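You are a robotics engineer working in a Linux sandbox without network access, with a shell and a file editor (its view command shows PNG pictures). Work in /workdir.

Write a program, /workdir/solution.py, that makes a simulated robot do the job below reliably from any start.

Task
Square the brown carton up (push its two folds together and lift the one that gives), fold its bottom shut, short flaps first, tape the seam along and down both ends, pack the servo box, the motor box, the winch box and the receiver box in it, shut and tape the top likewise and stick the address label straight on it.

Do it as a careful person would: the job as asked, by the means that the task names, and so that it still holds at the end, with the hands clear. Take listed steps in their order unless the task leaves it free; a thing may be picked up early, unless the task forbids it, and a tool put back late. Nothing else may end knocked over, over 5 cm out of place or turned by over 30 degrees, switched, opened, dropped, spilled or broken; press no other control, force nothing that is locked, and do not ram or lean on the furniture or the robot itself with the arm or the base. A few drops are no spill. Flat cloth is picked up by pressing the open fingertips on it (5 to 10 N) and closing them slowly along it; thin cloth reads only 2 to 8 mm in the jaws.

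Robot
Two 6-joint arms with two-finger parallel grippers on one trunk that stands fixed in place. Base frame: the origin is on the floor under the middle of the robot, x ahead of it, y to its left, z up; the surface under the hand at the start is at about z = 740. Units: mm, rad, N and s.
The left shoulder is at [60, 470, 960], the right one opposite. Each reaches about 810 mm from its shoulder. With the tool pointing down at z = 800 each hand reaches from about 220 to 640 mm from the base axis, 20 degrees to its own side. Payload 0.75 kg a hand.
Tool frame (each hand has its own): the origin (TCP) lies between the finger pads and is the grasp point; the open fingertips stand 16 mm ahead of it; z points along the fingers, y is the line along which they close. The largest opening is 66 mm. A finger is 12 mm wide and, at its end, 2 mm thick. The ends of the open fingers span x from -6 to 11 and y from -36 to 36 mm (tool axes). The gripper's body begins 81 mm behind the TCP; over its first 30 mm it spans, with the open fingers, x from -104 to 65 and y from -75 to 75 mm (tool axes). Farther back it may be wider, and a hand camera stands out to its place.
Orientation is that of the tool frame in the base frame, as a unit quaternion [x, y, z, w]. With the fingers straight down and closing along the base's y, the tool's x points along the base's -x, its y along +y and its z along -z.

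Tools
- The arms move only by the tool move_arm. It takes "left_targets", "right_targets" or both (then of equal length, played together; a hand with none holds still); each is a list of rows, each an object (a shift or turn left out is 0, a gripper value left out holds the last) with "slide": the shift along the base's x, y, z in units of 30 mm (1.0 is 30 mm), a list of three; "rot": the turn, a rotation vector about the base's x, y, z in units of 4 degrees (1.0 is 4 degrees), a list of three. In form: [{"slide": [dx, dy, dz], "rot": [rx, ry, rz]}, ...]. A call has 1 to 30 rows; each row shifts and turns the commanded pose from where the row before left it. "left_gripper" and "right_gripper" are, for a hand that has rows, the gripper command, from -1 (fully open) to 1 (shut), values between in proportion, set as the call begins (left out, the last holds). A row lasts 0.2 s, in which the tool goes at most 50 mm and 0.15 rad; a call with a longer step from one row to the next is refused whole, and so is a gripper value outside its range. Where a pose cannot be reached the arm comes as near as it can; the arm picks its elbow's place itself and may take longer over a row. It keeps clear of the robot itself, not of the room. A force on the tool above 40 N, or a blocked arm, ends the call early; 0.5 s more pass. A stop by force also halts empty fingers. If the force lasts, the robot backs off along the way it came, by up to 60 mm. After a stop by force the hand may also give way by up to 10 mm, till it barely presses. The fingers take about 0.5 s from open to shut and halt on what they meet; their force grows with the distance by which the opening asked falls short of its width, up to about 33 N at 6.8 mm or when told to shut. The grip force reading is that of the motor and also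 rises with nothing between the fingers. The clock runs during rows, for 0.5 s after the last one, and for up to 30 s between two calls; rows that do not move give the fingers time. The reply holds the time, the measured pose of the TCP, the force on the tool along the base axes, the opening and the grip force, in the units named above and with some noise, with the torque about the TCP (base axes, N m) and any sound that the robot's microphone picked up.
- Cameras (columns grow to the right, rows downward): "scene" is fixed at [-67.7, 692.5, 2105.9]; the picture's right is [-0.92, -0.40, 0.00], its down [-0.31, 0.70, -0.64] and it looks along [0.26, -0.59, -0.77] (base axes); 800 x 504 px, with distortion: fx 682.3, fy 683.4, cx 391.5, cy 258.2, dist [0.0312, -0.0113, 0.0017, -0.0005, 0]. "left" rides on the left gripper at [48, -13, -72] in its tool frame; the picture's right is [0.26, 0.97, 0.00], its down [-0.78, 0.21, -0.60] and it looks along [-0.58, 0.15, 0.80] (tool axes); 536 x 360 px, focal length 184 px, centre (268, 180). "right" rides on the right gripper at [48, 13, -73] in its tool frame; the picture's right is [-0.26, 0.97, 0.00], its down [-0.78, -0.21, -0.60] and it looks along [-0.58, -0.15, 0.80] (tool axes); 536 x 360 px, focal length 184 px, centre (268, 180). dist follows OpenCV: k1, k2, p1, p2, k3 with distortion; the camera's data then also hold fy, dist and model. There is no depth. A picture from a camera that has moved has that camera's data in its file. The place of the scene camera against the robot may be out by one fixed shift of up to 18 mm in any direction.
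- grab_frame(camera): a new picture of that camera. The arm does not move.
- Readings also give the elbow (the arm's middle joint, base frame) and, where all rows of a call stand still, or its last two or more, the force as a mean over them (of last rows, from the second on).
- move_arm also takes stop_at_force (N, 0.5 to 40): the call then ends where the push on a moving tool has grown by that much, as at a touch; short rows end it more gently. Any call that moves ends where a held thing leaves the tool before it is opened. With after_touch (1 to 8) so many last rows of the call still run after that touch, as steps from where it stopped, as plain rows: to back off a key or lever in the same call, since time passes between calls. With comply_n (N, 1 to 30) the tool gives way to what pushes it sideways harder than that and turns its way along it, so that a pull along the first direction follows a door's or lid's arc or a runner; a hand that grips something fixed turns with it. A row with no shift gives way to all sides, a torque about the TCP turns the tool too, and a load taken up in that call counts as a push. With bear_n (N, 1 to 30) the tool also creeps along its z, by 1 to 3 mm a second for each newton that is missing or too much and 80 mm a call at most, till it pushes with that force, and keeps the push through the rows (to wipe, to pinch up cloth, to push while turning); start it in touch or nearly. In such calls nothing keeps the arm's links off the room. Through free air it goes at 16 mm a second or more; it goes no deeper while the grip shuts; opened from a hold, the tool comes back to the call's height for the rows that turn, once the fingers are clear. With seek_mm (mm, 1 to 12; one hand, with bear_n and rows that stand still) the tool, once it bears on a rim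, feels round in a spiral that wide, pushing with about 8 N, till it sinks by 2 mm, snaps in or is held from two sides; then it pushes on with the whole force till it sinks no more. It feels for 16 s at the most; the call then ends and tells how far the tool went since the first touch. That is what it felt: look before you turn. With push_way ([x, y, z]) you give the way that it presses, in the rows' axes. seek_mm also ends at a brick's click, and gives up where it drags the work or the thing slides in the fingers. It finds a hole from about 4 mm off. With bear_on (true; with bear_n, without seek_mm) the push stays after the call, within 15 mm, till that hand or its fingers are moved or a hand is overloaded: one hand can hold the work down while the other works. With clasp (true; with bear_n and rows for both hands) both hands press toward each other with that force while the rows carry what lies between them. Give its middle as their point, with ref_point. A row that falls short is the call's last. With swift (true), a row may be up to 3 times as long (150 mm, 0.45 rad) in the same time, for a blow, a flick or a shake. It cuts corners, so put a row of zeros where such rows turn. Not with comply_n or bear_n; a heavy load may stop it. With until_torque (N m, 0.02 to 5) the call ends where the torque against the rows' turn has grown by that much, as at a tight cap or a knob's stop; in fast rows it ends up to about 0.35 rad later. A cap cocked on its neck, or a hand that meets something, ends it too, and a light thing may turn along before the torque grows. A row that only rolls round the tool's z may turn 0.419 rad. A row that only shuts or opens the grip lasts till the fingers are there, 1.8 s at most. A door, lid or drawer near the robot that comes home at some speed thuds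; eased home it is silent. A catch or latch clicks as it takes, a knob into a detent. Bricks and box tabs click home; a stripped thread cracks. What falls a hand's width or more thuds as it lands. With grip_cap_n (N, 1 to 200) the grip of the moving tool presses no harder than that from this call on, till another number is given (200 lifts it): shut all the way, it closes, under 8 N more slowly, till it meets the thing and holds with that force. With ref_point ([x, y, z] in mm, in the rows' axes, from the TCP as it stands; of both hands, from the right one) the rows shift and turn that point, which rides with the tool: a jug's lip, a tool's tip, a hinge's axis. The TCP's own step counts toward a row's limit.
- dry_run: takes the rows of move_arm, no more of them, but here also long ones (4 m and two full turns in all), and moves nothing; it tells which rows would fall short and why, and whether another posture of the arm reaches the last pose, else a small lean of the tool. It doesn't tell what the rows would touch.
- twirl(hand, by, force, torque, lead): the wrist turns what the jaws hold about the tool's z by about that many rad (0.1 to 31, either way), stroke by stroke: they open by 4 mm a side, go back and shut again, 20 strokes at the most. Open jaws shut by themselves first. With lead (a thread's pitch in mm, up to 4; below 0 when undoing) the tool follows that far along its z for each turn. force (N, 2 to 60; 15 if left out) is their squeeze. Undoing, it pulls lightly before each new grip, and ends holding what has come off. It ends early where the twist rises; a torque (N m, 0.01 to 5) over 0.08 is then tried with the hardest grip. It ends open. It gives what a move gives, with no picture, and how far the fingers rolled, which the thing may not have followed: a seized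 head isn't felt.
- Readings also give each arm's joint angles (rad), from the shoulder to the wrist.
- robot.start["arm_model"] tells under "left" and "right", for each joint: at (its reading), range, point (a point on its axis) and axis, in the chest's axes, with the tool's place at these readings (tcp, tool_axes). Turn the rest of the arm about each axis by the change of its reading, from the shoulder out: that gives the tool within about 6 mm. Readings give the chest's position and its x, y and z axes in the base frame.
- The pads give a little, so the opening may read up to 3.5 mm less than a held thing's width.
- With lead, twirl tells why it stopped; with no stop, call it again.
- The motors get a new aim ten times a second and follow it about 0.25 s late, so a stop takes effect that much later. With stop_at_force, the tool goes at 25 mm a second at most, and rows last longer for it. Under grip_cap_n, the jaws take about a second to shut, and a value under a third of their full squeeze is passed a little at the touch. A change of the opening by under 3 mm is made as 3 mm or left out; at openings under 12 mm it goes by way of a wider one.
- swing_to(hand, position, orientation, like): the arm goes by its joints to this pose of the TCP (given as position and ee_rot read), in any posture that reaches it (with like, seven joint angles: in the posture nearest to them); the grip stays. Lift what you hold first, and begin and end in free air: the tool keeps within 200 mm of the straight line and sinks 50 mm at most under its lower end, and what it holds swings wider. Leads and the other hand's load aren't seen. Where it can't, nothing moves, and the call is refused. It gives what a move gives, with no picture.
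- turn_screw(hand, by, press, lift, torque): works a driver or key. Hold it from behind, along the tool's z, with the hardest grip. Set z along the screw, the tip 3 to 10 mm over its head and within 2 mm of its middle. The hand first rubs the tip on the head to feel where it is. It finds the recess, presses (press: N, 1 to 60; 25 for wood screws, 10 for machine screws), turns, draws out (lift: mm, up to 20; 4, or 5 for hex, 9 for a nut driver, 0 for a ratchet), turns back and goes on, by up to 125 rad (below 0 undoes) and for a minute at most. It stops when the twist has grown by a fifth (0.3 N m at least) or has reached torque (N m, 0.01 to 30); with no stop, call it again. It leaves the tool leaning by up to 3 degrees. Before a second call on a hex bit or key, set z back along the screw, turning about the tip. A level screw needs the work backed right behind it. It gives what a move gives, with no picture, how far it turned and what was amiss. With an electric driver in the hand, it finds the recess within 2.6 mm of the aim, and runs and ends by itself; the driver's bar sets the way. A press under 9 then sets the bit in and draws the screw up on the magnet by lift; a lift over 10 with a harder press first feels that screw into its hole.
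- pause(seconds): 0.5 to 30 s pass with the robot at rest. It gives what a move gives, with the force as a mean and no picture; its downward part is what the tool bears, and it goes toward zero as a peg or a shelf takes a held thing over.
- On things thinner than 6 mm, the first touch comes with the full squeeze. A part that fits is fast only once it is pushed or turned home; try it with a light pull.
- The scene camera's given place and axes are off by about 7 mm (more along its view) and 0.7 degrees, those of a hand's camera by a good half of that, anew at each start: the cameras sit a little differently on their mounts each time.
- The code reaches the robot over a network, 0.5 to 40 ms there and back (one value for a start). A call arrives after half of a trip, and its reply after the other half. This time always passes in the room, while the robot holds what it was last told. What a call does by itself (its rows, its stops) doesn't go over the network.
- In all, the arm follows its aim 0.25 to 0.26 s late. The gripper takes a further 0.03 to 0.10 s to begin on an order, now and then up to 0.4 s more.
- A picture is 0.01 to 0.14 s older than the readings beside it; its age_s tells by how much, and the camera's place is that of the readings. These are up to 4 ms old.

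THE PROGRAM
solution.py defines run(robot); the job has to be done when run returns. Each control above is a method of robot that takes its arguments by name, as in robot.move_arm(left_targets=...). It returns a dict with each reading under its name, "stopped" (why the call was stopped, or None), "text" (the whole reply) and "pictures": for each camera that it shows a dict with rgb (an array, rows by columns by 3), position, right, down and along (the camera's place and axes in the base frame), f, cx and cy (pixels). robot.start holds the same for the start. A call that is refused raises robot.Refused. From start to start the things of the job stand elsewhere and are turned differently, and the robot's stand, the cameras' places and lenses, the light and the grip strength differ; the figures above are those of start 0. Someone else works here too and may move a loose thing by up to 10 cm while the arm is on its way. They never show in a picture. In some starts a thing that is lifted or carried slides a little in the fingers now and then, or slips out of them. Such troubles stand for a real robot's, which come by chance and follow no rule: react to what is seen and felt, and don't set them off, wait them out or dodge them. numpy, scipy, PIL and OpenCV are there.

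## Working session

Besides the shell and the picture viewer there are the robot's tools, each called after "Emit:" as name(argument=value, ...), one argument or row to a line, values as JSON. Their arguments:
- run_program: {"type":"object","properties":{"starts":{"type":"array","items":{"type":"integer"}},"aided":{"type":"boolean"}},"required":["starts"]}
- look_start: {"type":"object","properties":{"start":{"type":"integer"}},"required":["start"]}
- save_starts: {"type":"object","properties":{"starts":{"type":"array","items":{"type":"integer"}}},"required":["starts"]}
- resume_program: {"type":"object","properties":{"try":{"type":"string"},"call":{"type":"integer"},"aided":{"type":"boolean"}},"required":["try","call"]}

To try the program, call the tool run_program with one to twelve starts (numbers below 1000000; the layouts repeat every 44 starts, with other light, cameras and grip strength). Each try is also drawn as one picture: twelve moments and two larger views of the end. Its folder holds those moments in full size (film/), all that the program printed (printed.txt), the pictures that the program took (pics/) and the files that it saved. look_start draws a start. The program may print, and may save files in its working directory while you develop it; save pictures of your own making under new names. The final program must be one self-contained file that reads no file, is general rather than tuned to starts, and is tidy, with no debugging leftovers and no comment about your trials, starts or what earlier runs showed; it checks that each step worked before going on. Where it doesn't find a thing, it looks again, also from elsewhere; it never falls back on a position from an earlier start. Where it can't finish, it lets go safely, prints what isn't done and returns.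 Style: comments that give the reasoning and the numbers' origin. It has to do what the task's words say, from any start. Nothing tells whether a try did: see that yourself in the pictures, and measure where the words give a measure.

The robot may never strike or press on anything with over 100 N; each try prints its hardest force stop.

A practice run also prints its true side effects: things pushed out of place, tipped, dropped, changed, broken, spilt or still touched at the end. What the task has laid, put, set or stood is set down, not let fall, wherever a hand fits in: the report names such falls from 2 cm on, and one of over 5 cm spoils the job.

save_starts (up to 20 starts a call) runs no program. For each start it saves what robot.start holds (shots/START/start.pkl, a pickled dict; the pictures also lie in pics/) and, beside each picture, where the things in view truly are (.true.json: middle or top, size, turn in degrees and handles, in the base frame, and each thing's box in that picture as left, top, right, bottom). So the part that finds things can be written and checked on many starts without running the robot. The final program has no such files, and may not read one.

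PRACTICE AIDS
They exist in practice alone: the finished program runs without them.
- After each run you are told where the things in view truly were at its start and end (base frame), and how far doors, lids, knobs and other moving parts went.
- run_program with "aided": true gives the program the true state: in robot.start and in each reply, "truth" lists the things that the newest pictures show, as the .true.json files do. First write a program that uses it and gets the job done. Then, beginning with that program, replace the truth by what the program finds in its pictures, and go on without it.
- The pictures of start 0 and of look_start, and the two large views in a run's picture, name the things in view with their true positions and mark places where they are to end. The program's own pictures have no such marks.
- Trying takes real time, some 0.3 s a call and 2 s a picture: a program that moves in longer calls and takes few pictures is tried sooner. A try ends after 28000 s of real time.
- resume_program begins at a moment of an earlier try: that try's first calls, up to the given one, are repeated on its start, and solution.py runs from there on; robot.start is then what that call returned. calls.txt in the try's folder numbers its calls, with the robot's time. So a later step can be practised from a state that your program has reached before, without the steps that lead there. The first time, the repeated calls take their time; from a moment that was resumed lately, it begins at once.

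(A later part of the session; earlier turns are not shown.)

```bash
cd /workdir && sed -n 381,740p src/p8_steps.py
```

```text
@patient
def take_gun(job):
    body, right = job.body, job.right
    grip = within_roll(right, job.pose('tape gun') @ GUN_GRIP)
    body.hands({right: OPEN})
    (_, grip), = job.confirm('tape gun', job.reach(right, [[grip.shifted(Z * 60), grip]], job.carton.blocks(), []))
    body.go(right, grip, step=10, within=2, grips={right: 50})
    if not 17 < body.grip(right, 0) < 26:
        raise Trouble('the tape gun is not in the jaws')
    job.origin['tape gun'] = job.home['tape gun']
    job.take('tape gun', right, GUN_BALLS, GUN_GRIP.inv())
    body.carry(right, [grip.shifted(Z * 30)], step=6)
    body.carry(right, [grip.shifted(Z * 110)], step=15)
    job.find('tape gun', [], 3)


def put_back(job, name):
    """Sets what a hand holds down where it was taken."""
    arm, pose = job.held[name]
    grip = within_roll(arm, job.origin[name] @ pose.inv())
    travel(job.body, arm, grip.shifted(Z * 70), job.everything(), margin=15, within=2)
    job.body.carry(arm, [grip.shifted(Z * 8)], step=12)
    job.body.push(arm, [grip.shifted(-Z * 4)], step=3)
    job.body.grip(arm, min(OPEN, arm.width + 30))
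    job.leave(name, grip @ pose)
    job.body.go(arm, grip.shifted(Z * 90), step=15)


def run_tape(job):
    """One strip: up the right end, along the seam and down the left end.

    The gun twists in the jaws like a spring. Held aslant to the card, it evens out the roller's push.
    """
    body, left, right = job.body, job.left, job.right
    end, top = LONG / 2 + CARD + 12, 14.5      # where the roller's middle is when it touches

    def gun(angle, x, z):
        """The tool's pose with the roller at (x, z) and the gun pointing `angle` down from the seam."""
        K = job.carton.rim
        return placed(ROLLER, K.R @ ry(angle * RAD) @ rx(np.pi / 2), K([x, 0, z])) @ job.held['tape gun'][1].inv()

    def roll(way, force, *path, step=7):
        body.push(right, path, step=step, bear_n=force, push_way=(job.carton.rim.R @ way).tolist())

    def free(*path):
        """Off the card; the push has left the arm's aim off, so each pose is reached before the next."""
        right.lag = np.zeros(6)
        for pose in path:
            body.carry(right, [pose], step=7, within=3)

    job.reach(right, [[gun(130, end + 45, -66), gun(130, end + 28, -66)]],
              beyond=[gun(130, end, top), gun(86, 100, top), gun(86, -end, top), gun(30, -end, -60)])
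    body.carry(right, [gun(130, end + 3, -66)], step=10)
    job.taped.add(job.carton.up)
    roll(-X, 4, *[gun(130, end, -66)] * 4, gun(130, end, 4), step=5)
    free(gun(120, end + 3, top + 4), gun(86, end - 18, top + 3))
    roll(-Z, 5, *[gun(86, end - 18, top)] * 4, gun(86, -20, top))

    # The tape now holds the flaps. The left hand makes way, and holds the carton beside the seam.
    K = job.carton.rim
    body.go(left, left.pose.shifted(Z * 60), step=15)
    pin_down(job, K, ((-70, 62), (-50, 62)), leans((-60, -75, -90), (45, 55, 65), (0, 90, 180, 270), K.R))
    roll(-Z, 5, gun(86, 14 - end, top))
    free(gun(70, 8 - end, top + 4), gun(45, -end - 4, top), gun(30, -end - 3, -2))
    roll(X, 3, *[gun(30, -end, -2)] * 4, gun(30, -end, -41), step=5)
    # Tipped forward, the gun brings its blade on to the tape.
    for a in (44, 52, 58, 64):
        roll(X, 3, gun(a, -end, -41), step=5)
    free(gun(55, -end - 25, -41), gun(55, -end - 40, 40))
    body.carry(right, [gun(75, -end - 40, 110)], step=15)
    retreat(body, left, Z * 70)


def pin_down(job, top, spots, axes=None):
    """The left fingertips press on one of these spots of a level face, and stay there."""
    job.body.hands({job.left: 0})
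    paths = [[placed(TIP, R, top([x, y, z])) for z in (35, 7)] for x, y in spots
             for R in axes or leans((-55, -80, -105), (40, 52, 64), (0, 180, 90, 270))]
    job.body.go(job.left, job.reach(job.left, paths, job.everything(), []).path[1], step=8, within=2)
    job.bear(job.left, 20)


def tape_holds(job):
    """Each hand looks along the seam from beyond its end."""
    views = job.glance('carton')
    K = job.carton.rim
    for arm in job.body.arms:
        inward = K.yaw / RAD + 180 * (arm is job.right)
        views.append(job.look(arm, K([-arm.side * 90, 0, -10]), (inward - 20, inward, inward + 20), (35, 45, 55), (200, 260)))
    job.track('carton', views)
    return True


def shut_and_tape(job):
    fold_shut(job)
    for attempt in range(3):
        try:
            take_gun(job)
            break
        except Trouble:
            if attempt == 2:
                raise
            let_go(job, job.right)
    run_tape(job)
    put_back(job, 'tape gun')


# ---------------------------------------------------------------- turning the carton over

@patient
def slide_shut(job, place, yaw):
    """Both open hands clasp the shut carton's ends and take it along the table."""
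    body = job.body
    line = job.carton.rim @ Pose((0, 0, -26))
    end = Pose(vec(*place, line.p[2]), rz(yaw - np.pi / 2))
    way = [line.toward(end, t) for t in (0, 0.33, 0.67, 1)]
    body.hands({arm: OPEN for arm in body.arms})
    plans = []
    for arm in body.arms:
        side, options = -arm.side, []
        for face, tilt, aslant in product((1, -1), (80, 70, 60, 50), (0, 18)):
            R = rx(side * aslant * RAD) @ ry(-side * tilt * RAD) @ frame(-side * X, y=face * Y)
            tool = placed(TIP, R, (side * (LONG / 2 + 10), 0, 0))
            off = tool.shifted(X * side * 14)
            options.append([way[0] @ off @ Pose((0, 0, -35)), way[0] @ off] + [step @ tool for step in way] + [end @ off])
        plans.append(job.reach(arm, options))
    paths = dict(zip(body.arms, job.confirm('carton', *plans)))
    body.move({arm: path[1:3] for arm, path in paths.items()}, step=8)
    if body.move({arm: path[2:3] * 8 + path[3:-1] for arm, path in paths.items()}, step=12, press=body.arms, clasp=True, bear_n=3):
        raise Trouble('the hands were stopped while they held the carton')
    job.carton = job.carton.moved(end @ line.inv())
    for arm in body.arms:
        arm.lag = np.zeros(6)
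    body.move({arm: path[-1:] for arm, path in paths.items()}, step=6)
    for arm in body.arms:
        retreat(body, arm, -60 * arm.pose.R[:, 2])


@patient
def lay_down(job, place):
    """Takes the near flap that the carton stands on by its right end, and lays the carton on its far wall.

    No other part of the shut carton fits the jaws. The inner finger pushes the short flap aside
    and wedges between the two, so the carton is pinned down while it goes in and comes out.
    """
    body, left, right = job.body, job.left, job.right
    carton = job.carton
    K = carton.rim
    edge = vec(*K([0, WIDE / 2 + CARD / 2, 0])[:2], TABLE)
    paths = []
    for yaw, tilt in product((5, -5, 15), (24, 30)):
        way = tumbled(carton, edge, K.R[:, 1], place, yaw * RAD, ((5, 0.05), (20, 0.25), (45, 0.6), (70, 0.9), (90, 1)))
        grip = Pose(vec(*K([LONG / 2 - 8, -WIDE / 2, 0])[:2], TABLE + 42), K.R @ ry(-tilt * RAD) @ frame(-X, x=-Z))
        held = [step.pose @ carton.pose.inv() @ grip for step in way]
        paths.append([grip @ Pose((0, 0, -60)), grip @ Pose((0, 0, -40)), grip] + held + [held[-1] @ Pose((0, 0, -60))])
    body.hands({right: 34})
    plan = job.reach(right, paths)
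    path, = job.confirm('carton', plan)
    pin_down(job, job.carton.rim, [(-85, -62)])
    body.go(right, path[1], step=10, within=2)
    body.go(right, path[2], step=4, within=3)
    pinch_flaps(job, right)
    retreat(body, left, Z * 40, vec(-20, 150, 90))
    body.carry(right, path[3:-1], step=10)
    job.carton = job.carton.moved(path[-2] @ path[2].inv())
    pin_down(job, Pose(job.carton.middle + Z * (WIDE + CARD) / 2, rz(job.carton.yaw)), [(-25, 85)])
    body.grip(right, 16)
    body.go(right, path[-1], step=6)
    retreat(body, left, Z * 40, vec(-20, 190, 110))


# ---------------------------------------------------------------- packing

def height(box):
    return 2 * np.abs(box.pose.R[2]) @ box.half


def box_grips(box, slants):
    """Tool poses on a box, in its own frame. A slant leans the fingers toward the camera, about the jaws' line."""
    up = np.argmax(np.abs(box.pose.R[2]))
    point = box.pose.p + Z * max(box.half[up] - 14, 20 - box.half[up])
    return [box.pose.inv() @ Pose(point, frame(-Z, y=way * box.pose.R[:, k]) @ ry(slant * RAD))
            for k in range(3) if k != up and box.half[k] < 27 for way in (1, -1) for slant in slants]


def from_above(pose):
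    return [pose.shifted(Z * 55), pose]


def free_slot(job):
    """The top of the lower of two stacks, in the rim's frame. The hand fits in only along the carton's middle line."""
    slots = [vec(54, 0, CARD - HIGH), vec(-54, 0, CARD - HIGH)]
    for name in job.packed:
        x, _, z = job.carton.rim.local(job.pose(name).p) + Z * height(job.block(name)) / 2
        if z > slots[int(x < 0)][2]:
            slots[int(x < 0)] = vec(np.sign(x) * np.clip(abs(x), 44, 64), 0, z)
    return min(slots, key=lambda slot: round(slot[2]))


def into_carton(job, box, grip):
    """The ways in which the hand can bring a box to its slot: along its fingers, with its back toward the middle."""
    K, slot, hand = job.carton.rim, free_slot(job), box.pose @ grip
    under = Pose(box.pose.p - Z * height(box) / 2, frame(Z, y=hand.R[:, 1]))
    ends = [K @ Pose(slot, rz(flip)) @ under.inv() @ hand for flip in (0, np.pi)]
    return [[end.shifted(Z * 205 - K.R[:, 0] * slot[0] * 0.7), end] for end in ends]


def ease(plans):
    """How comfortable plans are, in mm of clearance; a nearly stretched arm counts as tight."""
    return min(min(plan.room, 3 + min(map(plan.arm.slack, plan.path)) / 8) for plan in plans)


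def packing_plans(job, name, box):
    """The right hand's way to a box and from there into the carton."""
    others = job.room(without=[name]) + job.carton.blocks()

    def plans(grip):
        return (job.plan(job.right, [from_above(box.pose @ grip)], others, []),
                job.plan(job.right, into_carton(job, box, grip), job.everything(), [], enough=8))

    return max(possible(plans, box_grips(box, (8, 15, 22, -24, -32))), key=ease)


def relay_plans(job, name):
    """The left hand's way to a box and from there to a spot where the right hand can take it."""
    box, board = job.block(name), job.block('board')
    others = job.room(without=[name]) + job.carton.blocks()
    long = box.pose.R[:, np.argmax(box.half * (np.abs(box.pose.R[2]) < 0.5))]
    R = rz(np.arctan(long[0] / long[1])) @ box.pose.R

    def plans(y):
        spot = vec(job.home['board'].p[0] - 60, y, TABLE)
        outside = np.max(np.abs(board.pose.local(spot)[:2]) - board.half[:2])
        there = Block(Pose(spot + Z * (height(box) / 2 + height(board) * (outside < 0)), R), 2 * box.half)
        if -25 < outside < 45 or any(np.linalg.norm((job.pose(n).p - spot)[:2]) < 85 for n in GOODS if n != name):
            raise Trouble('there is no free spot for the %s' % name)
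        onward = ease(packing_plans(job, name, there))
        both = max(possible(lambda grip: [job.plan(job.left, [from_above(b.pose @ grip)], others, []) for b in (box, there)],
                            box_grips(box, (0, 18, 32, -18, -32, -45))), key=ease)
        return min(onward, ease(both)) - abs(y) / 200, both

    return max(possible(plans, np.arange(-125, 101, 25)), key=lambda found: found[0])[1]


def carry_box(job, name, take, put):
    """Picks a box up and sets it down, along two planned paths."""
    body, arm, box = job.body, take.arm, job.block(name)
    width = 2 * np.abs(take.path[1].R[:, 1] @ box.pose.R) @ box.half
    (above, grip), = job.confirm(name, job.enter(take))
    body.go(arm, grip, step=10, within=2)
    if not width - 6 < body.grip(arm, width - 7) < width + 3:
        raise Trouble('the %s is not in the jaws' % name)
    job.origin[name] = job.pose(name)
    job.take(name, arm, np.array([[0, 0, 0, np.linalg.norm(box.half) - 6]]), take.path[1].inv() @ box.pose)
    body.carry(arm, [above], step=10)
    job.enter(put)
    above, end = job.confirm('carton', put)[0] if arm is job.right else put.path
    job.track(name, job.glance(name), 3)
    body.carry(arm, [end.toward(above, 0.5)], step=12)
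    body.carry(arm, [end.shifted(Z * 6)], step=10)
    job.touch(arm)
    job.leave(name)
    body.grip(arm, width + 14)
    arm.lag = np.zeros(6)
    body.go(arm, end.toward(above, 0.5), above, step=12)


@patient
def pack_box(job, name):
    """What the right hand cannot reach with ease, the left one first brings nearer."""
    job.body.hands({arm: OPEN for arm in job.body.arms})
    try:
        plans = packing_plans(job, name, job.block(name))
    except Trouble:
        plans = None
    if plans and ease(plans) > (0 if name in job.origin else 3.5):
        carry_box(job, name, *plans)
    else:
        carry_box(job, name, *relay_plans(job, name))
        retreat(job.body, job.left, vec(-20, 170, 130))


# ---------------------------------------------------------------- the label

LABEL = SIZES['label'][0]
BITE = 14.0      # how far the fingertips reach over the label's end


def label_hand(grip, near, slope):
    """The tool's pose when the label's near third, which is stiff in the jaws, slopes down from the frame `near`."""
    return near @ Pose(R=ry(slope * RAD)) @ Pose((BITE, 0, 0)) @ grip


def label_place(job):
    """The middle of the left top flap, along the seam."""
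    return job.carton.rim @ Pose((0, WIDE / 4, CARD))


def laying(job, grip):
    """The way down. The far end lands first and then stays where it is."""
    third, slope, poses = LABEL / 3, 32, []
    for droop, above in ((46, 25), (46, 0), (30, 0), (15, 0), (0, 0)):
        c, s = 2 * np.cos(droop * RAD) + np.cos(slope * RAD), 2 * np.sin(droop * RAD) + np.sin(slope * RAD)
        poses.append(label_hand(grip, label_place(job) @ Pose((LABEL / 2 - third * c, 0, third * s + above)), slope))
    return poses


@patient
def take_label(job):
    """Pinches the end that stands out of the feeder, and draws the label off."""
    body, left = job.body, job.left
    near = job.pose('feeder') @ Pose((-LABEL / 2, 0, 0))

    def plans(grip):
        low, shut = (label_hand(grip, near @ Pose((x, 0, z)), 25) for x, z in ((1, 6), (3, 16)))
        take = [low.shifted(-near.R[:, 0] * 40), low, shut, shut.shifted(near.R @ vec(-100, 0, 70))]
        return job.plan(left, [take], job.everything(), []), job.plan(left, [laying(job, grip)]), grip

    grips = [placed(TIP, R, (0, 0, 0)) for R in leans((0, -15, -30), [90], (90, 270))]
    take, _, grip = max(possible(plans, grips), key=lambda found: ease(found[:2]))
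    body.hands({left: 22})
    path, = job.confirm('feeder', job.enter(take))
    body.go(left, path[1], step=6, within=1.5)
    body.go(left, path[2], step=3, grips={left: 0}, rest=3)
    left.load = np.column_stack([grip.local([(x, y, -x / 4) for x in (5, 45, 85) for y in (-30, 0, 30)]), [11] * 9])
    body.go(left, path[3], step=6)
    return grip


@patient
def stick_label(job, grip):
    """The right fingertips stick the label's far end down, the left hand lets go, and the rest is pressed on."""
    body, left, right = job.body, job.left, job.right
    path, = job.confirm('carton', job.reach(left, [laying(job, grip)]))
    K = label_place(job)
    job.look(right, K([0, 0, 40]), (110, 140, 170), (25, 45), (200, 260))
    body.go(left, path[1], step=5, within=1.5)
    body.go(left, *path[2:], step=4, within=1.5)
    left.load = None
    body.hands({right: 0})
    press = job.reach(right, [[placed(TIP, R, K([38, 0, z])) for z in (35, 5)]
                              for R in leans((40, 70, 100), (0, 15, 30), (0, 90, 180, 270))]).path[1]
    body.go(right, press, step=8, within=2)
    job.bear(right, 8)
    body.go(left, path[-1].shifted(Z * 5), step=2, grips={left: 13}, rest=3)
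    body.go(left, path[-1].shifted(K.R @ vec(-30, 0, 9)), step=4)
    retreat(body, left, K.R @ vec(-30, 0, 60), vec(0, 120, 60))
    for x in (-38, -76):
        spot = press.shifted(K.R[:, 0] * x)
        right.lag = np.zeros(6)
        body.go(right, right.pose.shifted(Z * 30), spot.shifted(Z * 25), spot, step=8, within=2)
        job.bear(right, 8)
    retreat(body, right, Z * 120)
    job.packed['label'] = job.carton.pose.inv() @ K
```

```bash
cd /workdir && cat src/p7_know.py src/p9_run.py
```

```text
# ---------------------------------------------------------------- keeping track of the things

class Moved(Trouble):
    """A thing is not where the step was planned for."""


GUN_BLOCKS = ([((-154, -30, -29), (-15, -4, 18), Pose()), ((60, -63, -29), (154, -10, 29), Pose())]
              + [((-53, -22, -29), (53, 22, 29), Pose((40, 7.5, 0), rz(k * np.pi / 4))) for k in range(4)])
GAZE = unit((-0.33, 0, 0.94))      # from a hand's camera past its open fingers, in the tool frame


class Job:
    """The robot and what is known about the things."""

    def __init__(self, robot):
        self.body = Body(robot)
        self.left, self.right = self.body.arms
        self.eyes = Eyes(self.body)
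        self.carton = None
        self.last_seen = None      # the carton as the pictures last showed it
        self.places = {}           # name: pose, of what lies about
        self.packed = {}           # name: pose in the carton's frame
        self.held = {}             # name: arm and pose in its tool frame
        self.home = {}             # name: pose at the start
        self.origin = {}           # name: pose to put it back to
        self.taped = set()         # the carton's ends

    # ---- what is where

    def pose(self, name):
        if name == 'carton':
            return Pose(self.carton.middle, self.carton.pose.R)
        if name in self.held:
            return self.held[name][0].pose @ self.held[name][1]
        return self.carton.pose @ self.packed[name] if name in self.packed else self.places[name]

    def block(self, name):
        return Block(self.pose(name), SIZES[name])

    def set_walls(self):
        """The leaflet leans back from behind the feeder, and a wall stands beyond the gun."""
        x, y, _ = self.places['feeder'].p
        self.leaflet = span(Pose((x + 95, y, TABLE), ry(25 * RAD)), (0, -540, 0), (300, -70, 320))
        self.wall = span(Pose((0, y - 870, TABLE)), (-400, -300, -300), (1200, 0, 1200))

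    def room(self, without=()):
        """Everything that lies about, but for the carton."""
        feeder = self.places['feeder']
        blocks = [span(feeder, (-36, -61, -75), (88, 61, 2)), span(feeder, (-58, -39, -2), (0, 39, 2)), self.leaflet, self.wall]
        if 'tape gun' in self.places:
            blocks += [span(self.places['tape gun'] @ part, low, high) for low, high, part in GUN_BLOCKS]
        return blocks + [self.block(name) for name in self.places if name in SIZES and name not in without]

    def everything(self):
        return self.room() + self.carton.blocks()

    def things(self, without=None):
        found = [Thing(SHAPES[name], self.pose(name)) for name in (*self.places, *self.packed, *self.held) if name != without]
        return found + [CartonThing(self.carton)] * (without != 'carton')

    # ---- looking

    def begin(self):
        things, matches = calibrate(self.eyes, survey(self.body, self.eyes))
        for arm in self.body.arms:
            arm.goal = arm.correct(self.eyes.joints[arm.hand].x).pose
        self.carton = self.last_seen = things.pop('carton').carton
        self.places = {name: thing.pose for name, thing in things.items()}
        self.set_walls()
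        for name in things:
            if matches[name].score < 0.6:
                self.find(name, self.body.arms)
        self.home = dict(self.places)

    def glance(self, name):
        """Views from the scene camera, and from those hands that have the thing before their cameras."""
        names, middle = ['scene'], self.pose(name).p
        for arm in self.body.arms:
            local = (arm.pose @ nominal_mount(arm.hand)).local(middle)
            if local[2] + (130 if name == 'carton' else 50) > 0.7 * np.linalg.norm(local[:2]):
                names.append(arm.hand)
        return [self.eyes.view(*self.eyes.shoot(camera)) for camera in names]

    def look(self, arm, point, bearings, tilts=(15, 35), distances=(300, 360)):
        """Takes an empty hand to where its camera sees a point along one of these directions; gives that view."""
        mount, options = nominal_mount(arm.hand), []
        upright = frame(GAZE, x=X).T
        for R, distance in product(leans(bearings, tilts, (0, 90, 180, 270)), distances):
            options.append([placed(mount.p, R @ upright, point - R[:, 2] * distance)] * 2)
        plan = self.plan(arm, options, self.everything(), [], enough=30)
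        if plan.room < 15:
            raise Trouble('the %s hand has no room to look from there' % arm.hand)
        travel(self.body, arm, plan.posture, self.everything(), step=45)
        self.body.hands({arm: OPEN})
        return self.eyes.view(*self.eyes.shoot(arm.hand))

    def guess(self, name, spread, carton=None, pose=None):
        """A thing as it is thought to be, free to move as far as it can."""
        if name != 'carton':
            return Thing(SHAPES[name], pose or self.pose(name), spread * (vec(1, 1, 1, 1, 1, 1) if name in self.held else ON_TABLE))
        carton = carton or self.carton
        loose = {flap: 1.5 for flap in CartonThing.FLAPS if carton.shear > 20 * RAD and flap[1] not in self.taped}
        return CartonThing(carton, spread * ON_TABLE, 1 if self.taped else 6, {**loose, **dict.fromkeys(carton.loose_flaps, 7)})

    def accept(self, name, thing):
        if name == 'carton':
            self.carton = self.last_seen = thing.carton
        elif name in self.held:
            arm = self.held[name][0]
            self.held[name] = arm, arm.pose.inv() @ thing.pose
        elif name in self.packed:
            self.packed[name] = self.carton.pose.inv() @ thing.pose
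        else:
            self.places[name] = thing.pose

    def track(self, name, views, spread=8, thorough=False):
        """Fits a thing near where it is thought to be, and takes that in unless the views speak against it."""
        others = self.things(name)
        match, thing = likeliest(views, others, [self.guess(name, spread)])

        def consider(cartons):
            nonlocal match, thing
            rival = likeliest(views, others, [self.guess(name, spread, c) for c in cartons], (5, 2, 1.2), 1)
            if rival[0].support > match.support + 15:
                match, thing = rival

        # Edges draw the fit only from near by, so the carton's other shapes are tried one by one.
        if name == 'carton' and match.part < 0.88 and not self.taped:
            consider([thing.carton.sheared(shear) for shear in thing.carton.shear + vec(-20, -10, -5, 5, 10) * RAD if shear > 0])
        for flap in thing.carton.upper_flaps[::-1] if name == 'carton' and thorough and self.carton.up else ():
            if flap in thing.carton.loose_flaps:
                consider([thing.carton.folded({flap: a * RAD}) for a in (-10, 25, 55, 90) if abs(a - thing.carton.fold(flap)) > 18])
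        if match.part > 0.6:
            self.accept(name, thing)
        return match

    def states(self, name):
        """The ways in which a thing may have come to rest."""
        if name == 'carton':
            cartons = [self.carton] + [self.last_seen] * (self.last_seen is not self.carton)
            if not self.taped:
                cartons += [c.sheared(shear * RAD) for c in cartons for shear in ((65, 78, 90) if c.up else (3, 14, 28, 42, 56, 70))]
            return [self.guess(name, 15, carton=c) for c in cartons]
        pose = self.pose(name)
        if name not in GOODS:
            return [self.guess(name, 15)]
        levels = [TABLE, TABLE + SIZES['board'][2]]
        return [self.guess(name, 15)] + [self.guess(name, 15, pose=Pose((*pose.p[:2], z + np.abs(R[2]) @ SIZES[name] / 2), R))
                                         for R in (np.eye(3), ry(np.pi / 2), rx(np.pi / 2)) for z in levels]

    def hunt(self, name, views, far):
        """Searches the views for a thing in each of its states, up to `far` from where it was."""
        others, views = self.things(name), [view.frozen() for view in views]
        step, turns = (12, range(-40, 41, 10)) if name not in GOODS else (9, range(-75, 91, 15))
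        candidates = (thing for state in self.states(name)
                      for thing in search(views, others, state, patch(far, far, step), np.array(turns) * RAD)[:3])
        match, thing = likeliest(views, others, candidates, enough=0.85 if name == 'carton' else 0.7)
        if match.part > 0.6 and match.shown > 20:
            self.accept(name, thing)
        return match

    def find(self, name, free, spread=8):
        """Makes sure of where a thing is; if need be the `free` arms go and look from other sides."""
        views = self.glance(name)
        sides = [(arm, -arm.side * bearing) for bearing in (60, 0, 120) for arm in free]
        while True:
            match = self.track(name, views, spread, True)
            if match.part < 0.75 and match.shown > 15 and self.hunt(name, views, 130).support > match.support:
                match = self.track(name, views, spread, True)
            if match.sure or not sides:
                break
            arm, bearing = sides.pop(0)
            try:
                views.append(self.look(arm, self.pose(name).p, (bearing - 30, bearing, bearing + 30)))
            except Trouble:
                pass
        if match.score < 0.5:
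            raise Trouble('the %s is not to be seen' % name)
        self.review(views, name)

    def review(self, views, seen):
        """Others work here too: searches for whatever else ought to show in these views and does not."""
        names, things = list(self.places), self.things()
        for name, match in zip(names, fit([view.frozen() for view in views], things, things[:len(names)], [2])):
            if name != seen and match.shown > 40 and match.part < 0.25:
                self.hunt(name, views, 130)

    def confirm(self, name, *plans):
        """Looks once more from the beginning of the plans, and gives their paths, shifted with the thing."""
        before, match = self.pose(name), self.track(name, self.glance(name), 5)
        if match.refuted:
            self.find(name, [plan.arm for plan in plans])
            raise Moved
        if max(np.divide(before.gap(self.pose(name)), (8, 6 * RAD))) > 1:
            raise Moved
        return [[self.pose(name) @ before.inv() @ pose for pose in plan.path] for plan in plans]

    # ---- moving among them

    def plan(self, arm, options, keep=None, work=None, **more):
        """The best of these paths; see `choose`. The carton is the work unless told otherwise."""
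        return choose(self.body, arm, options, self.room() if keep is None else keep,
                      self.carton.blocks() if work is None else work, **more)

    def enter(self, plan):
        """Takes the arm to the beginning of a planned path."""
        if plan.room < -3:
            raise Trouble('the %s hand has no room for its next step' % plan.arm.hand)
        travel(self.body, plan.arm, plan.posture, self.everything(), margin=15, within=2)
        return plan

    def reach(self, arm, *options, **more):
        return self.enter(self.plan(arm, *options, **more))

    def bear(self, arm, force):
        """Leaves the hand pressing down."""
        self.body.play({arm: [arm.goal] * 12}, press=[arm], bear_n=force, push_way=[0, 0, -1], bear_on=True)

    def touch(self, arm):
        """Lets the fingertips down till they rest, and gives the hand's pose there."""
        self.body.push(arm, [arm.goal] * 8, bear_n=4, push_way=[0, 0, -1])
        arm.goal = arm.pose
        return arm.pose

    def take(self, name, arm, balls, pose):
        """Notes that a thing is in the jaws, at a pose in the tool frame; `balls` lie round it in its own frame."""
        del self.places[name]
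        self.held[name], arm.load = (arm, pose), np.column_stack([pose(balls[:, :3]), balls[:, 3]])

    def leave(self, name, pose=None):
        self.places[name] = pose or self.pose(name)
        self.held.pop(name)[0].load = None


def patient(step):
    """Begins a step anew when its thing turns out to have moved while the arm was on its way."""
    def again(*args):
        for _ in range(4):
            try:
                return step(*args)
            except Moved:
                pass
        raise Trouble('the work does not stay where it is seen')
    return again

# ---------------------------------------------------------------- the whole job

def let_go(job, arm):
    """Frees a hand after a step that went wrong, and takes it back the way that its fingers point."""
    body, name = job.body, next((name for name, (holder, _) in job.held.items() if holder is arm), None)
    arm.lag = np.zeros(6)
    if name and arm.width < max(10, arm.asked + 1.5):
        pose = job.pose(name)
        job.leave(name, Pose((*pose.p[:2], job.origin[name].p[2]), job.origin[name].R))
    if name in job.held:
        retreat(body, arm, Z * 120)
        put_back(job, name)
    elif Blocks(job.everything()).clearance(arm.balls()) < 40:
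        if arm.width > arm.asked + 0.7:
            body.grip(arm, min(OPEN, arm.width + 20))
        retreat(body, arm, -55 * arm.pose.R[:, 2], Z * 70)


def pursue(job, next_step):
    """Does the step that the state of things calls for, and looks again, till there is none."""
    tried = Counter()
    while True:
        step, *args = next_step(job, tried) or [None]
        if not step:
            return
        if tried[step] == 6:
            raise Trouble('one of its steps fails again and again')
        tried[step] += 1
        try:
            step(job, *args)
        except Trouble as trouble:
            print('Once more, as %s.' % trouble)
            for arm in (job.right, job.left):
                let_go(job, arm)


def seen_carton(job):
    job.find('carton', (job.right, job.left))
    return job.carton


def opening(job, tried):
    carton = seen_carton(job)
    if carton.shear < 6 * RAD:
        return (crack_carton, *((21, 0), (24, 0), (24, -3), (27, 3))[tried[crack_carton] % 4])
    if not carton.up:
        return (open_carton,) if carton.shear < 40 * RAD else (tip_up, 'bottom', tipping_place(job), TURNING_YAW)


def shutting(job, tried):
    carton, place = seen_carton(job), work_place(job)
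    if carton.up in job.taped:
        return None if tape_holds(job) else (shut_and_tape,)
    slack = 1 + (tried[shift_carton] + tried[square_up]) / 3
    if max(map(carton.fold, carton.upper_flaps[2:])) < 35:
        if not carton.near(place, WORK_YAW, *np.multiply((14, 4) if job.taped else (60, 25), slack)):
            return shift_carton, place, WORK_YAW
        if not job.taped and (abs(carton.shear / RAD - 91) > 3.5 or not carton.near(place, WORK_YAW, 14 * slack, 4 * slack)):
            return square_up, place, WORK_YAW
    return (shut_and_tape,)


def turning_over(job, tried):
    carton, place = seen_carton(job), turning_place(job)
    if carton.up == 'bottom':
        return (lay_down, place + (15, 0)) if carton.near(place, TURNING_YAW, 30, 10) else (slide_shut, place, TURNING_YAW)
    if not carton.up:
        return tip_up, 'top', packing_place(job), PACKING_YAW
    if not carton.near(packing_place(job), PACKING_YAW, 25, 10):
        return shift_carton, packing_place(job), PACKING_YAW


def packing(name):
    def next_step(job, tried):
        job.find(name, (job.right, job.left))
        if np.all(np.abs(job.carton.rim.local(job.pose(name).p)[:2]) < (LONG / 2, WIDE / 2)):
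            job.packed[name] = job.carton.pose.inv() @ job.places.pop(name)
        else:
            return pack_box, name
    return next_step


def label_carton(job):
    stick_label(job, take_label(job))


def labelling(job, tried):
    if 'label' not in job.packed:
        seen_carton(job)
        return (label_carton,)
    K = label_place(job)
    job.track('label', [job.look(job.right, K.p, (60, 100, 140), (10, 30), (220, 280))] + job.glance('label'))


STAGES = ([('open the carton', opening), ('square it up, shut and tape its bottom', shutting), ('turn it over', turning_over)]
          + [('pack the ' + name, packing(name)) for name in GOODS]
          + [('shut and tape its top', shutting), ('stick the label on', labelling)])


def park(job):
    for arm in (job.right, job.left):
        travel(job.body, arm, PARKED[arm.hand], job.everything(), step=45)
```

```bash
cd /workdir && cat src/p5_eye.py
```

```text
# ---------------------------------------------------------------- seeing

# Colours as red, green and blue, where the grey table has 1 in each.
PAINTS = {'table': (1, 1, 1), 'card': (1.22, 0.98, 0.69), 'wood': (1.4, 1.18, 0.88), 'dark': (0.3, 0.3, 0.3),
          'white': (1.6, 1.6, 1.6), 'orange': (1.05, 0.66, 0.26), 'red': (1.2, 0.42, 0.38), 'blue': (0.5, 0.72, 1.1),
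          'green': (0.5, 0.85, 0.52), 'yellow': (1.45, 1.22, 0.3)}
PAINT = {name: k for k, name in enumerate(PAINTS)}
# Brightness and two colour differences. Shadows on grey change the first alone.
CHANNELS = np.array([[1 / 3, 1 / 3, 1 / 3], [1, -1, 0], [0, 1, -1]])
LOOKS = np.array(list(PAINTS.values())) @ CHANNELS.T


def tint(looks):
    """The colour differences for a brightness of 1; in the dark, where they are mostly grain, they are damped."""
    return looks[..., 1:] / (looks[..., :1] + 0.05)


def slope(profile):
    return (profile[:, 3:-1] - profile[:, 1:-3] + (profile[:, 4:] - profile[:, :-4]) / 2) / 1.5


def part_of(change, expected):
    return (change @ expected[..., None])[..., 0] / ((expected ** 2).sum(1, keepdims=True) + 0.01)


class Unknown:
    """Numbers that the pictures are to tell; each begins at 0 and may be off by about its spread."""

    def __init__(self, spread):
        self.spread = np.array(spread, float)
        self.x = np.zeros(len(self.spread))

    def varied(self, function):
        """What the function gives with each free number raised by a little, in turn."""
        found = []
        for k in np.flatnonzero(self.spread):
            self.x[k] += LITTLE
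            found.append(function())
            self.x[k] -= LITTLE
        return found


LITTLE = 0.01


class Solid:
    """A convex body of one colour."""

    def __init__(self, corners, paint):
        self.corners, self.paint = np.array(corners, float), PAINT[paint]
        planes = ConvexHull(self.corners).equations
        self.planes = planes[np.unique(planes.round(3) + 0.0, axis=0, return_index=True)[1]]
        on = np.abs(self.corners @ self.planes[:, :3].T + self.planes[:, 3]) < 0.02
        self.edges = np.array([self.corners[[i, j]] for i in range(len(on)) for j in range(i) if (on[i] & on[j]).sum() > 1])


def cuboid(low, high, paint):
    return Solid(list(product(*zip(low, high))), paint)


class Thing(Unknown):
    """Solids that move as one, about a first guess of their pose."""

    def __init__(self, solids, guess, spread=(0,) * 6):
        super().__init__(spread)
        self.solids, self.guess = solids, guess

    @property
    def pose(self):
        return Pose(self.guess.p + self.x[:3], turn(self.x[3:6] * RAD) @ self.guess.R)

    def poses(self):
        return [self.pose] * len(self.solids)

    def moved(self, motion):
        thing = copy(self)
        thing.guess, thing.x = motion @ self.pose, np.r_[[0.0] * 6, self.x[6:]]
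        return thing


def stacked(things):
    """Axes and places of all the things' solids."""
    poses = [pose for thing in things for pose in thing.poses()]
    return np.array([pose.R for pose in poses]), np.array([pose.p for pose in poses])


class View:
    """A picture without distortion or colour cast. `camera` gives its pose from the `unknowns`."""

    def __init__(self, picture, grey, camera, unknowns=()):
        rgb = np.asarray(picture['rgb'], np.float32)
        self.f, self.centre = picture['f'], vec(picture['cx'], picture['cy'])
        if picture.get('dist') is not None:
            ideal, real = ([[self.f, 0, self.centre[0]], [0, fy, self.centre[1]], [0, 0, 1]] for fy in (self.f, picture['fy']))
            rgb = cv2.undistort(rgb, np.array(real), np.array(picture['dist'], float), None, np.array(ideal))
        self.image = (rgb / grey @ CHANNELS.T).astype(np.float32)
        self.camera, self.unknowns = camera, list(unknowns)
        self.clear = np.zeros(rgb.shape[:2], np.float32)      # 0 where the robot is in the way
        self.clear[3:-3, 3:-3] = 1

    def frozen(self):
        """The same view with the camera taken as known."""
        view, camera = copy(self), self.camera()
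        view.camera, view.unknowns = lambda: camera, []
        return view

    def pixels(self, points, camera=None):
        local = (camera or self.camera()).local(points)
        return self.f * local[..., :2] / np.maximum(local[..., 2:], 1) + self.centre

    def blank(self, image, points, camera, grow=0):
        """Sets all within the outline round these points to 0."""
        outline = cv2.convexHull(np.clip(self.pixels(points, camera), -5000, 5000).round().astype(np.int32))
        cv2.fillConvexPoly(image, outline, 0)
        cv2.polylines(image, [outline], True, 0, 2 * grow + 1)

    def hide_balls(self, balls):
        camera = self.camera()
        ring = np.array([rz(a)[0] for a in np.arange(8) * np.pi / 4]) * 1.1
        for *middle, radius in balls[camera.local(balls[:, :3])[:, 2] > balls[:, 3]]:
            self.blank(self.clear, middle + ring @ frame(middle - camera.p, x=camera.R[:, 0]).T * (radius + 3), camera)

    def likeness(self, paint):
        """How much each pixel has this colour, from 0 to 1. Glare makes colours paler."""
        image = cv2.blur(self.image, (3, 3))
        seen, own = tint(image), (LOOKS[paint, 1:] / LOOKS[paint, 0]).astype(np.float32)
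        if not own.any():
            return np.clip(image[..., 0] / LOOKS[paint, 0], 0, 1) ** 2 * (np.abs(seen).sum(-1) < 0.25)
        strength = np.linalg.norm(own)
        nearest = np.clip(seen @ own / strength ** 2, 0.75, 1.25)[..., None] * own
        return np.exp(-((seen - nearest) ** 2).sum(-1) / (0.02 + 0.22 * strength) ** 2)

    def cast(self, things, pixels):
        """Depth, solid (or -1) and face normal of what shows at these pixels."""
        camera = self.camera()
        rays = np.column_stack([(pixels - self.centre) / self.f, np.ones(len(pixels))]) @ np.linalg.inv(camera.R)
        depth, which, normal = np.full(len(rays), np.inf), np.full(len(rays), -1), np.zeros((len(rays), 3))
        solids = [pair for thing in things for pair in zip(thing.solids, thing.poses())]
        for k, (solid, pose) in enumerate(solids):
            normals = solid.planes[:, :3] @ pose.R.T
            slope = normals @ rays.T + 1e-12
            t = -(solid.planes[:, 3] + normals @ (camera.p - pose.p))[:, None] / slope
            entries = np.where(slope < 0, t, -np.inf)
            entry = entries.max(0)
            hit = (entry > 0) & (entry < depth) & (entry < np.where(slope > 0, t, np.inf).min(0))
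            depth[hit], which[hit], normal[hit] = entry[hit], k, normals[entries[:, hit].argmax(0)]
        return depth, which, normal


def sampled(image, pixels):
    """The image between its pixels; 0 outside."""
    flat = np.clip(pixels.reshape(-1, 2), -9, 2000).astype(np.float32)
    flat = np.resize(flat, (len(flat) // 1000 + 1, 1000, 2))
    values = cv2.remap(image, flat, None, cv2.INTER_LINEAR).reshape(-1, *image.shape[2:])
    return values[:pixels[..., 0].size].reshape(pixels.shape[:-1] + image.shape[2:])


class Edges:
    """Points on those edges of the things that should show in a view, and how the picture changes across them."""

    def __init__(self, view, things, sought, reach):
        self.view, camera = view, view.camera()
        solids = [solid for thing in things for solid in thing.solids]
        self.owner = np.array([k for k, thing in enumerate(things) for _ in thing.solids])
        R, p = stacked(things)
        index = np.concatenate([[k] * len(s.edges) for k, s in enumerate(solids) if things[self.owner[k]] in sought])
        ends = np.concatenate([s.edges for k, s in enumerate(solids) if things[self.owner[k]] in sought])
        # A point for every 6 pixels of an edge, but no nearer together than 4 mm.
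        world = ends @ R[index].transpose(0, 2, 1) + p[index, None]
        apart_px = np.linalg.norm(np.diff(view.pixels(world), axis=1)[:, 0], axis=1)
        counts = np.minimum(apart_px / 6, np.linalg.norm(ends[:, 1] - ends[:, 0], axis=1) / 4).round().astype(int)
        edge = np.repeat(np.arange(len(ends)), counts)
        part = (np.arange(len(edge)) - np.repeat(np.cumsum(counts) - counts, counts) + 0.5) / counts[edge]
        self.solid, self.local = index[edge], ends[edge, 0] + part[:, None] * (ends[edge, 1] - ends[edge, 0])
        points = self.points(R, p)
        self.at, self.depth = view.pixels(points), camera.local(points)[:, 2]
        along = view.pixels(points + 0.01 * (world[edge, 1] - world[edge, 0])) - self.at
        # A step across is a pixel, or up to three where a thing is so near that a pixel is under 1.4 mm.
        self.across = along[:, ::-1] * (1, -1) / (np.linalg.norm(along, axis=1, keepdims=True) + 1e-9)
        self.across *= np.clip(1.4 * view.f / np.maximum(self.depth, 20), 1, 3)[:, None]
        self.keep((self.depth > 20) & (sampled(view.clear, self.at) > 0.99))

        # What lies on either side tells whether an edge shows, and as a change of colour or of shade alone.
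        here, a, b = (view.cast(things, self.at + side * self.across) for side in (0, -1.2, 1.2))
        paints = np.array([solid.paint for solid in solids] + [PAINT['table']])
        self.sides = np.stack([LOOKS[paints[a[1]]], LOOKS[paints[b[1]]]], axis=1)
        self.plain = paints[a[1]] == paints[b[1]]
        stepped = np.abs(np.minimum(a[0], 5000) - np.minimum(b[0], 5000)) > 15 + 0.05 * self.depth
        creased = (a[1] >= 0) & (b[1] >= 0) & (((a[2] * b[2]).sum(1) < 0.7) | stepped)
        self.keep((here[0] > self.depth - 2) & (~self.plain | creased & (reach < 8)))

        self.step = np.linalg.norm(self.across, axis=1)
        self.grain = view.f / self.depth / self.step      # steps to a millimetre
        self.offsets = np.arange(-reach, reach + 1.0)
        line = self.at[:, None] + np.arange(-reach - 2, reach + 3)[:, None] * self.across[:, None]
        beside = self.across[:, None, ::-1] * (1.5, -1.5)
        profile = sum(sampled(view.image, line + k * beside) for k in (-1, 0, 1)) / 3
        light = np.clip((profile[:, 4:, 0] + profile[:, :-4, 0]) / 2, 0.35, 1.0)
        change = np.diff(self.sides, axis=1)[:, 0]
        change[np.abs(change[:, 1:]).sum(1) > 0.3, 0] = 0
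        # The plain change places an edge best; that of the tint also shows where one side lies in shadow.
        coloured = np.maximum(part_of(slope(profile), change) / light,
                              0.8 * part_of(slope(tint(profile)), np.diff(tint(self.sides), axis=1)[:, 0]))
        self.strength = np.where(self.plain[:, None], np.abs(slope(profile)[..., 0]) * 2 / light, coloured)
        clear = sampled(view.clear, line)
        self.strength *= (clear[:, 4:] > 0.99) & (clear[:, :-4] > 0.99)

    def keep(self, wanted):
        for name in ('solid', 'local', 'at', 'depth', 'across', 'sides', 'plain'):
            if hasattr(self, name):
                setattr(self, name, getattr(self, name)[wanted])

    def points(self, R, p):
        return (R[self.solid] @ self.local[..., None])[..., 0] + p[self.solid]

    def place(self, R, p, camera):
        """How many steps across each point has moved since the picture was read."""
        return ((self.view.pixels(self.points(R, p), camera) - self.at) * self.across).sum(1) / self.step ** 2

    def match(self, place, width):
        """How far each point is from the likeliest edge within about `width` steps, and how distinct that edge is."""
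        before, peak, after = self.strength[:, :-2], self.strength[:, 1:-1], self.strength[:, 2:]
        miss = self.offsets[1:-1] + 0.5 * (before - after) / np.minimum(before + after - 2 * peak, -1e-6) - place[:, None]
        distinct = np.clip((peak - 0.12) / 0.35, 0, 1) * (peak >= before) * (peak > after)
        trust = distinct / (1 + (miss / width) ** 2) ** 2
        best = np.arange(len(miss)), (trust * np.sqrt(np.clip(peak, 0, 1))).argmax(1)
        return np.where(trust[best] > 0, miss[best], 0), trust[best]


class Match(namedtuple('Match', 'shown part doubt support')):
    """How many points of a thing's colour edges should show, what part of them does, by about how many mm
    (a degree counts as one) its pose may be off, and by how many points all its edges speak for it."""

    @property
    def score(self):
        return self.part * self.shown / (self.shown + 10)

    @property
    def sure(self):
        return self.part > 0.75 and self.shown > 20 and self.doubt < 4

    @property
    def refuted(self):
        return self.shown > 25 and self.part < 0.6


def fit(views, things, sought, widths=(8, 4, 2, 1.2)):
    """Moves the sought things and the views' unknowns till the edges match, looking ever less far for them."""
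    unknowns = list({id(u): u for u in [*sought, *(u for view in views for u in view.unknowns)]}.values())
    free = [(u, k) for u in unknowns for k in np.flatnonzero(u.spread)]
    columns = {id(u): [j for j, (owner, _) in enumerate(free) if owner is u] for u in unknowns}
    prior = np.array([u.spread[k] ** -2 for u, k in free])
    for width in widths:
        edges = [Edges(view, things, sought, int(2 * width + 2)) for view in views]
        for _ in range(4):
            normal, pull = np.diag(prior), -prior * [u.x[k] for u, k in free]
            R, p = stacked(things)
            moved = [pair for thing in sought for pair in thing.varied(lambda: stacked(things))]
            for edge in edges:
                view, camera = edge.view, edge.view.camera()
                place = edge.place(R, p, camera)
                miss, trust = edge.match(place, width)
                cameras = [c for u in view.unknowns for c in u.varied(view.camera)]
                own = [j for u in [*sought, *view.unknowns] for j in columns[id(u)]]
                varied = [edge.place(*pair, camera) for pair in moved] + [edge.place(R, p, c) for c in cameras]
                J = (np.reshape(varied, (len(own), len(place))) - place) / LITTLE
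                # Neighbouring points err alike, and the shapes are true to about a millimetre.
                weight = trust * np.where(edge.plain, 0.3, 1) / (0.5 + width + (1.5 * edge.grain) ** 2) / 2
                normal[np.ix_(own, own)] += J * weight @ J.T
                pull[own] += J @ (weight * miss)
            for (u, k), step in zip(free, np.linalg.solve(normal, pull)):
                u.x[k] += step
    R, p = stacked(things)
    tally = np.zeros((len(things), 3))
    for edge in edges:
        found = edge.match(edge.place(R, p, edge.view.camera()), 1.5 + edge.grain[:, None])[1] > 0.25
        # An edge of shade alone often fails to show, so its absence counts less.
        support = np.where(found, 1, np.where(edge.plain, -0.5, -1.5))
        np.add.at(tally, edge.owner[edge.solid], np.column_stack([~edge.plain, found & ~edge.plain, support]))
    variance = np.diag(np.linalg.inv(normal))
    return [Match(shown, found / max(shown, 1), np.sqrt(sum(variance[j] for j in columns[id(thing)] if free[j][1] < 6)), support)
            for thing in sought for shown, found, support in [tally[things.index(thing)]]]


def search(views, others, thing, shifts, turns):
    """Tries the thing at all these shifts and turns about the upright. Gives it where its colour shows best,
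    for each turn, the best first."""
    parts = [(solid, pose) for solid, pose in zip(thing.solids, thing.poses()) if solid.paint != PAINT['dark']]
    paints = {solid.paint for solid, _ in parts}
    rng = np.random.default_rng(0)
    inside = np.vstack([pose(rng.dirichlet([0.15] * len(solid.corners), 100 // len(parts)) @ solid.corners) for solid, pose in parts])
    middle = inside.mean(0)
    # The colour has to end where the thing does.
    rim = inside[ConvexHull(inside[:, :2]).vertices]
    outside = np.vstack([rim, (rim + np.roll(rim, 1, 0)) / 2])
    outside += 22 * (outside - middle) * (1, 1, 0) / np.linalg.norm((outside - middle)[:, :2], axis=1, keepdims=True)
    points = (np.vstack([inside, outside]) - middle).astype(np.float32)
    weights = np.r_[[1 / len(inside)] * len(inside), [-0.4 / len(outside)] * len(outside)]
    scores = np.zeros((len(turns), len(shifts)))
    for view in views:
        camera = view.camera()
        like = np.max([view.likeness(paint) for paint in paints], axis=0)
        pro, contra = view.clear.copy(), view.clear.copy()
        for other in others:
            for solid, pose in zip(other.solids, other.poses()):
                corners = pose(solid.corners)
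                if camera.local(corners)[:, 2].min() > 20:
                    if any(np.abs(LOOKS[solid.paint, 1:] - LOOKS[paint, 1:]).sum() < 0.15 for paint in paints):
                        view.blank(pro, corners, camera)
                    if np.linalg.norm(corners - camera.p, axis=1).min() < np.linalg.norm(middle - camera.p) - 40:
                        view.blank(contra, corners, camera)
        evidence = cv2.blur((like * pro - 0.5 * (1 - like) * contra).astype(np.float32), (3, 3))
        places = camera.local(middle + shifts).astype(np.float32)[:, None]
        for k, angle in enumerate(turns):
            local = places + points @ (rz(angle).T @ camera.R).astype(np.float32)
            scores[k] += sampled(evidence, view.f * local[..., :2] / np.maximum(local[..., 2:], 1) + view.centre.astype(np.float32)) @ weights
    return [thing.moved(placed(middle, rz(turns[k]), middle + shifts[scores[k].argmax()])) for k in np.argsort(-scores.max(1))]


def likeliest(views, others, candidates, widths=(8, 4, 2, 1.2), enough=0.9):
    """Fits the candidates in turn till one matches well; gives the best match, and its thing."""
    fits = []
    for thing in candidates:
        fits.append((fit(views, others + [thing], [thing], widths)[0], thing))
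        if fits[-1][0].score > enough:
            break
    return max(fits, key=lambda found: found[0].support)


def patch(x, y, step):
    """Shifts along the table, up to x and y either way."""
    return np.array([(u, v, 0) for u in np.arange(-(x // step), x // step + 1) for v in np.arange(-(y // step), y // step + 1)]) * step
```

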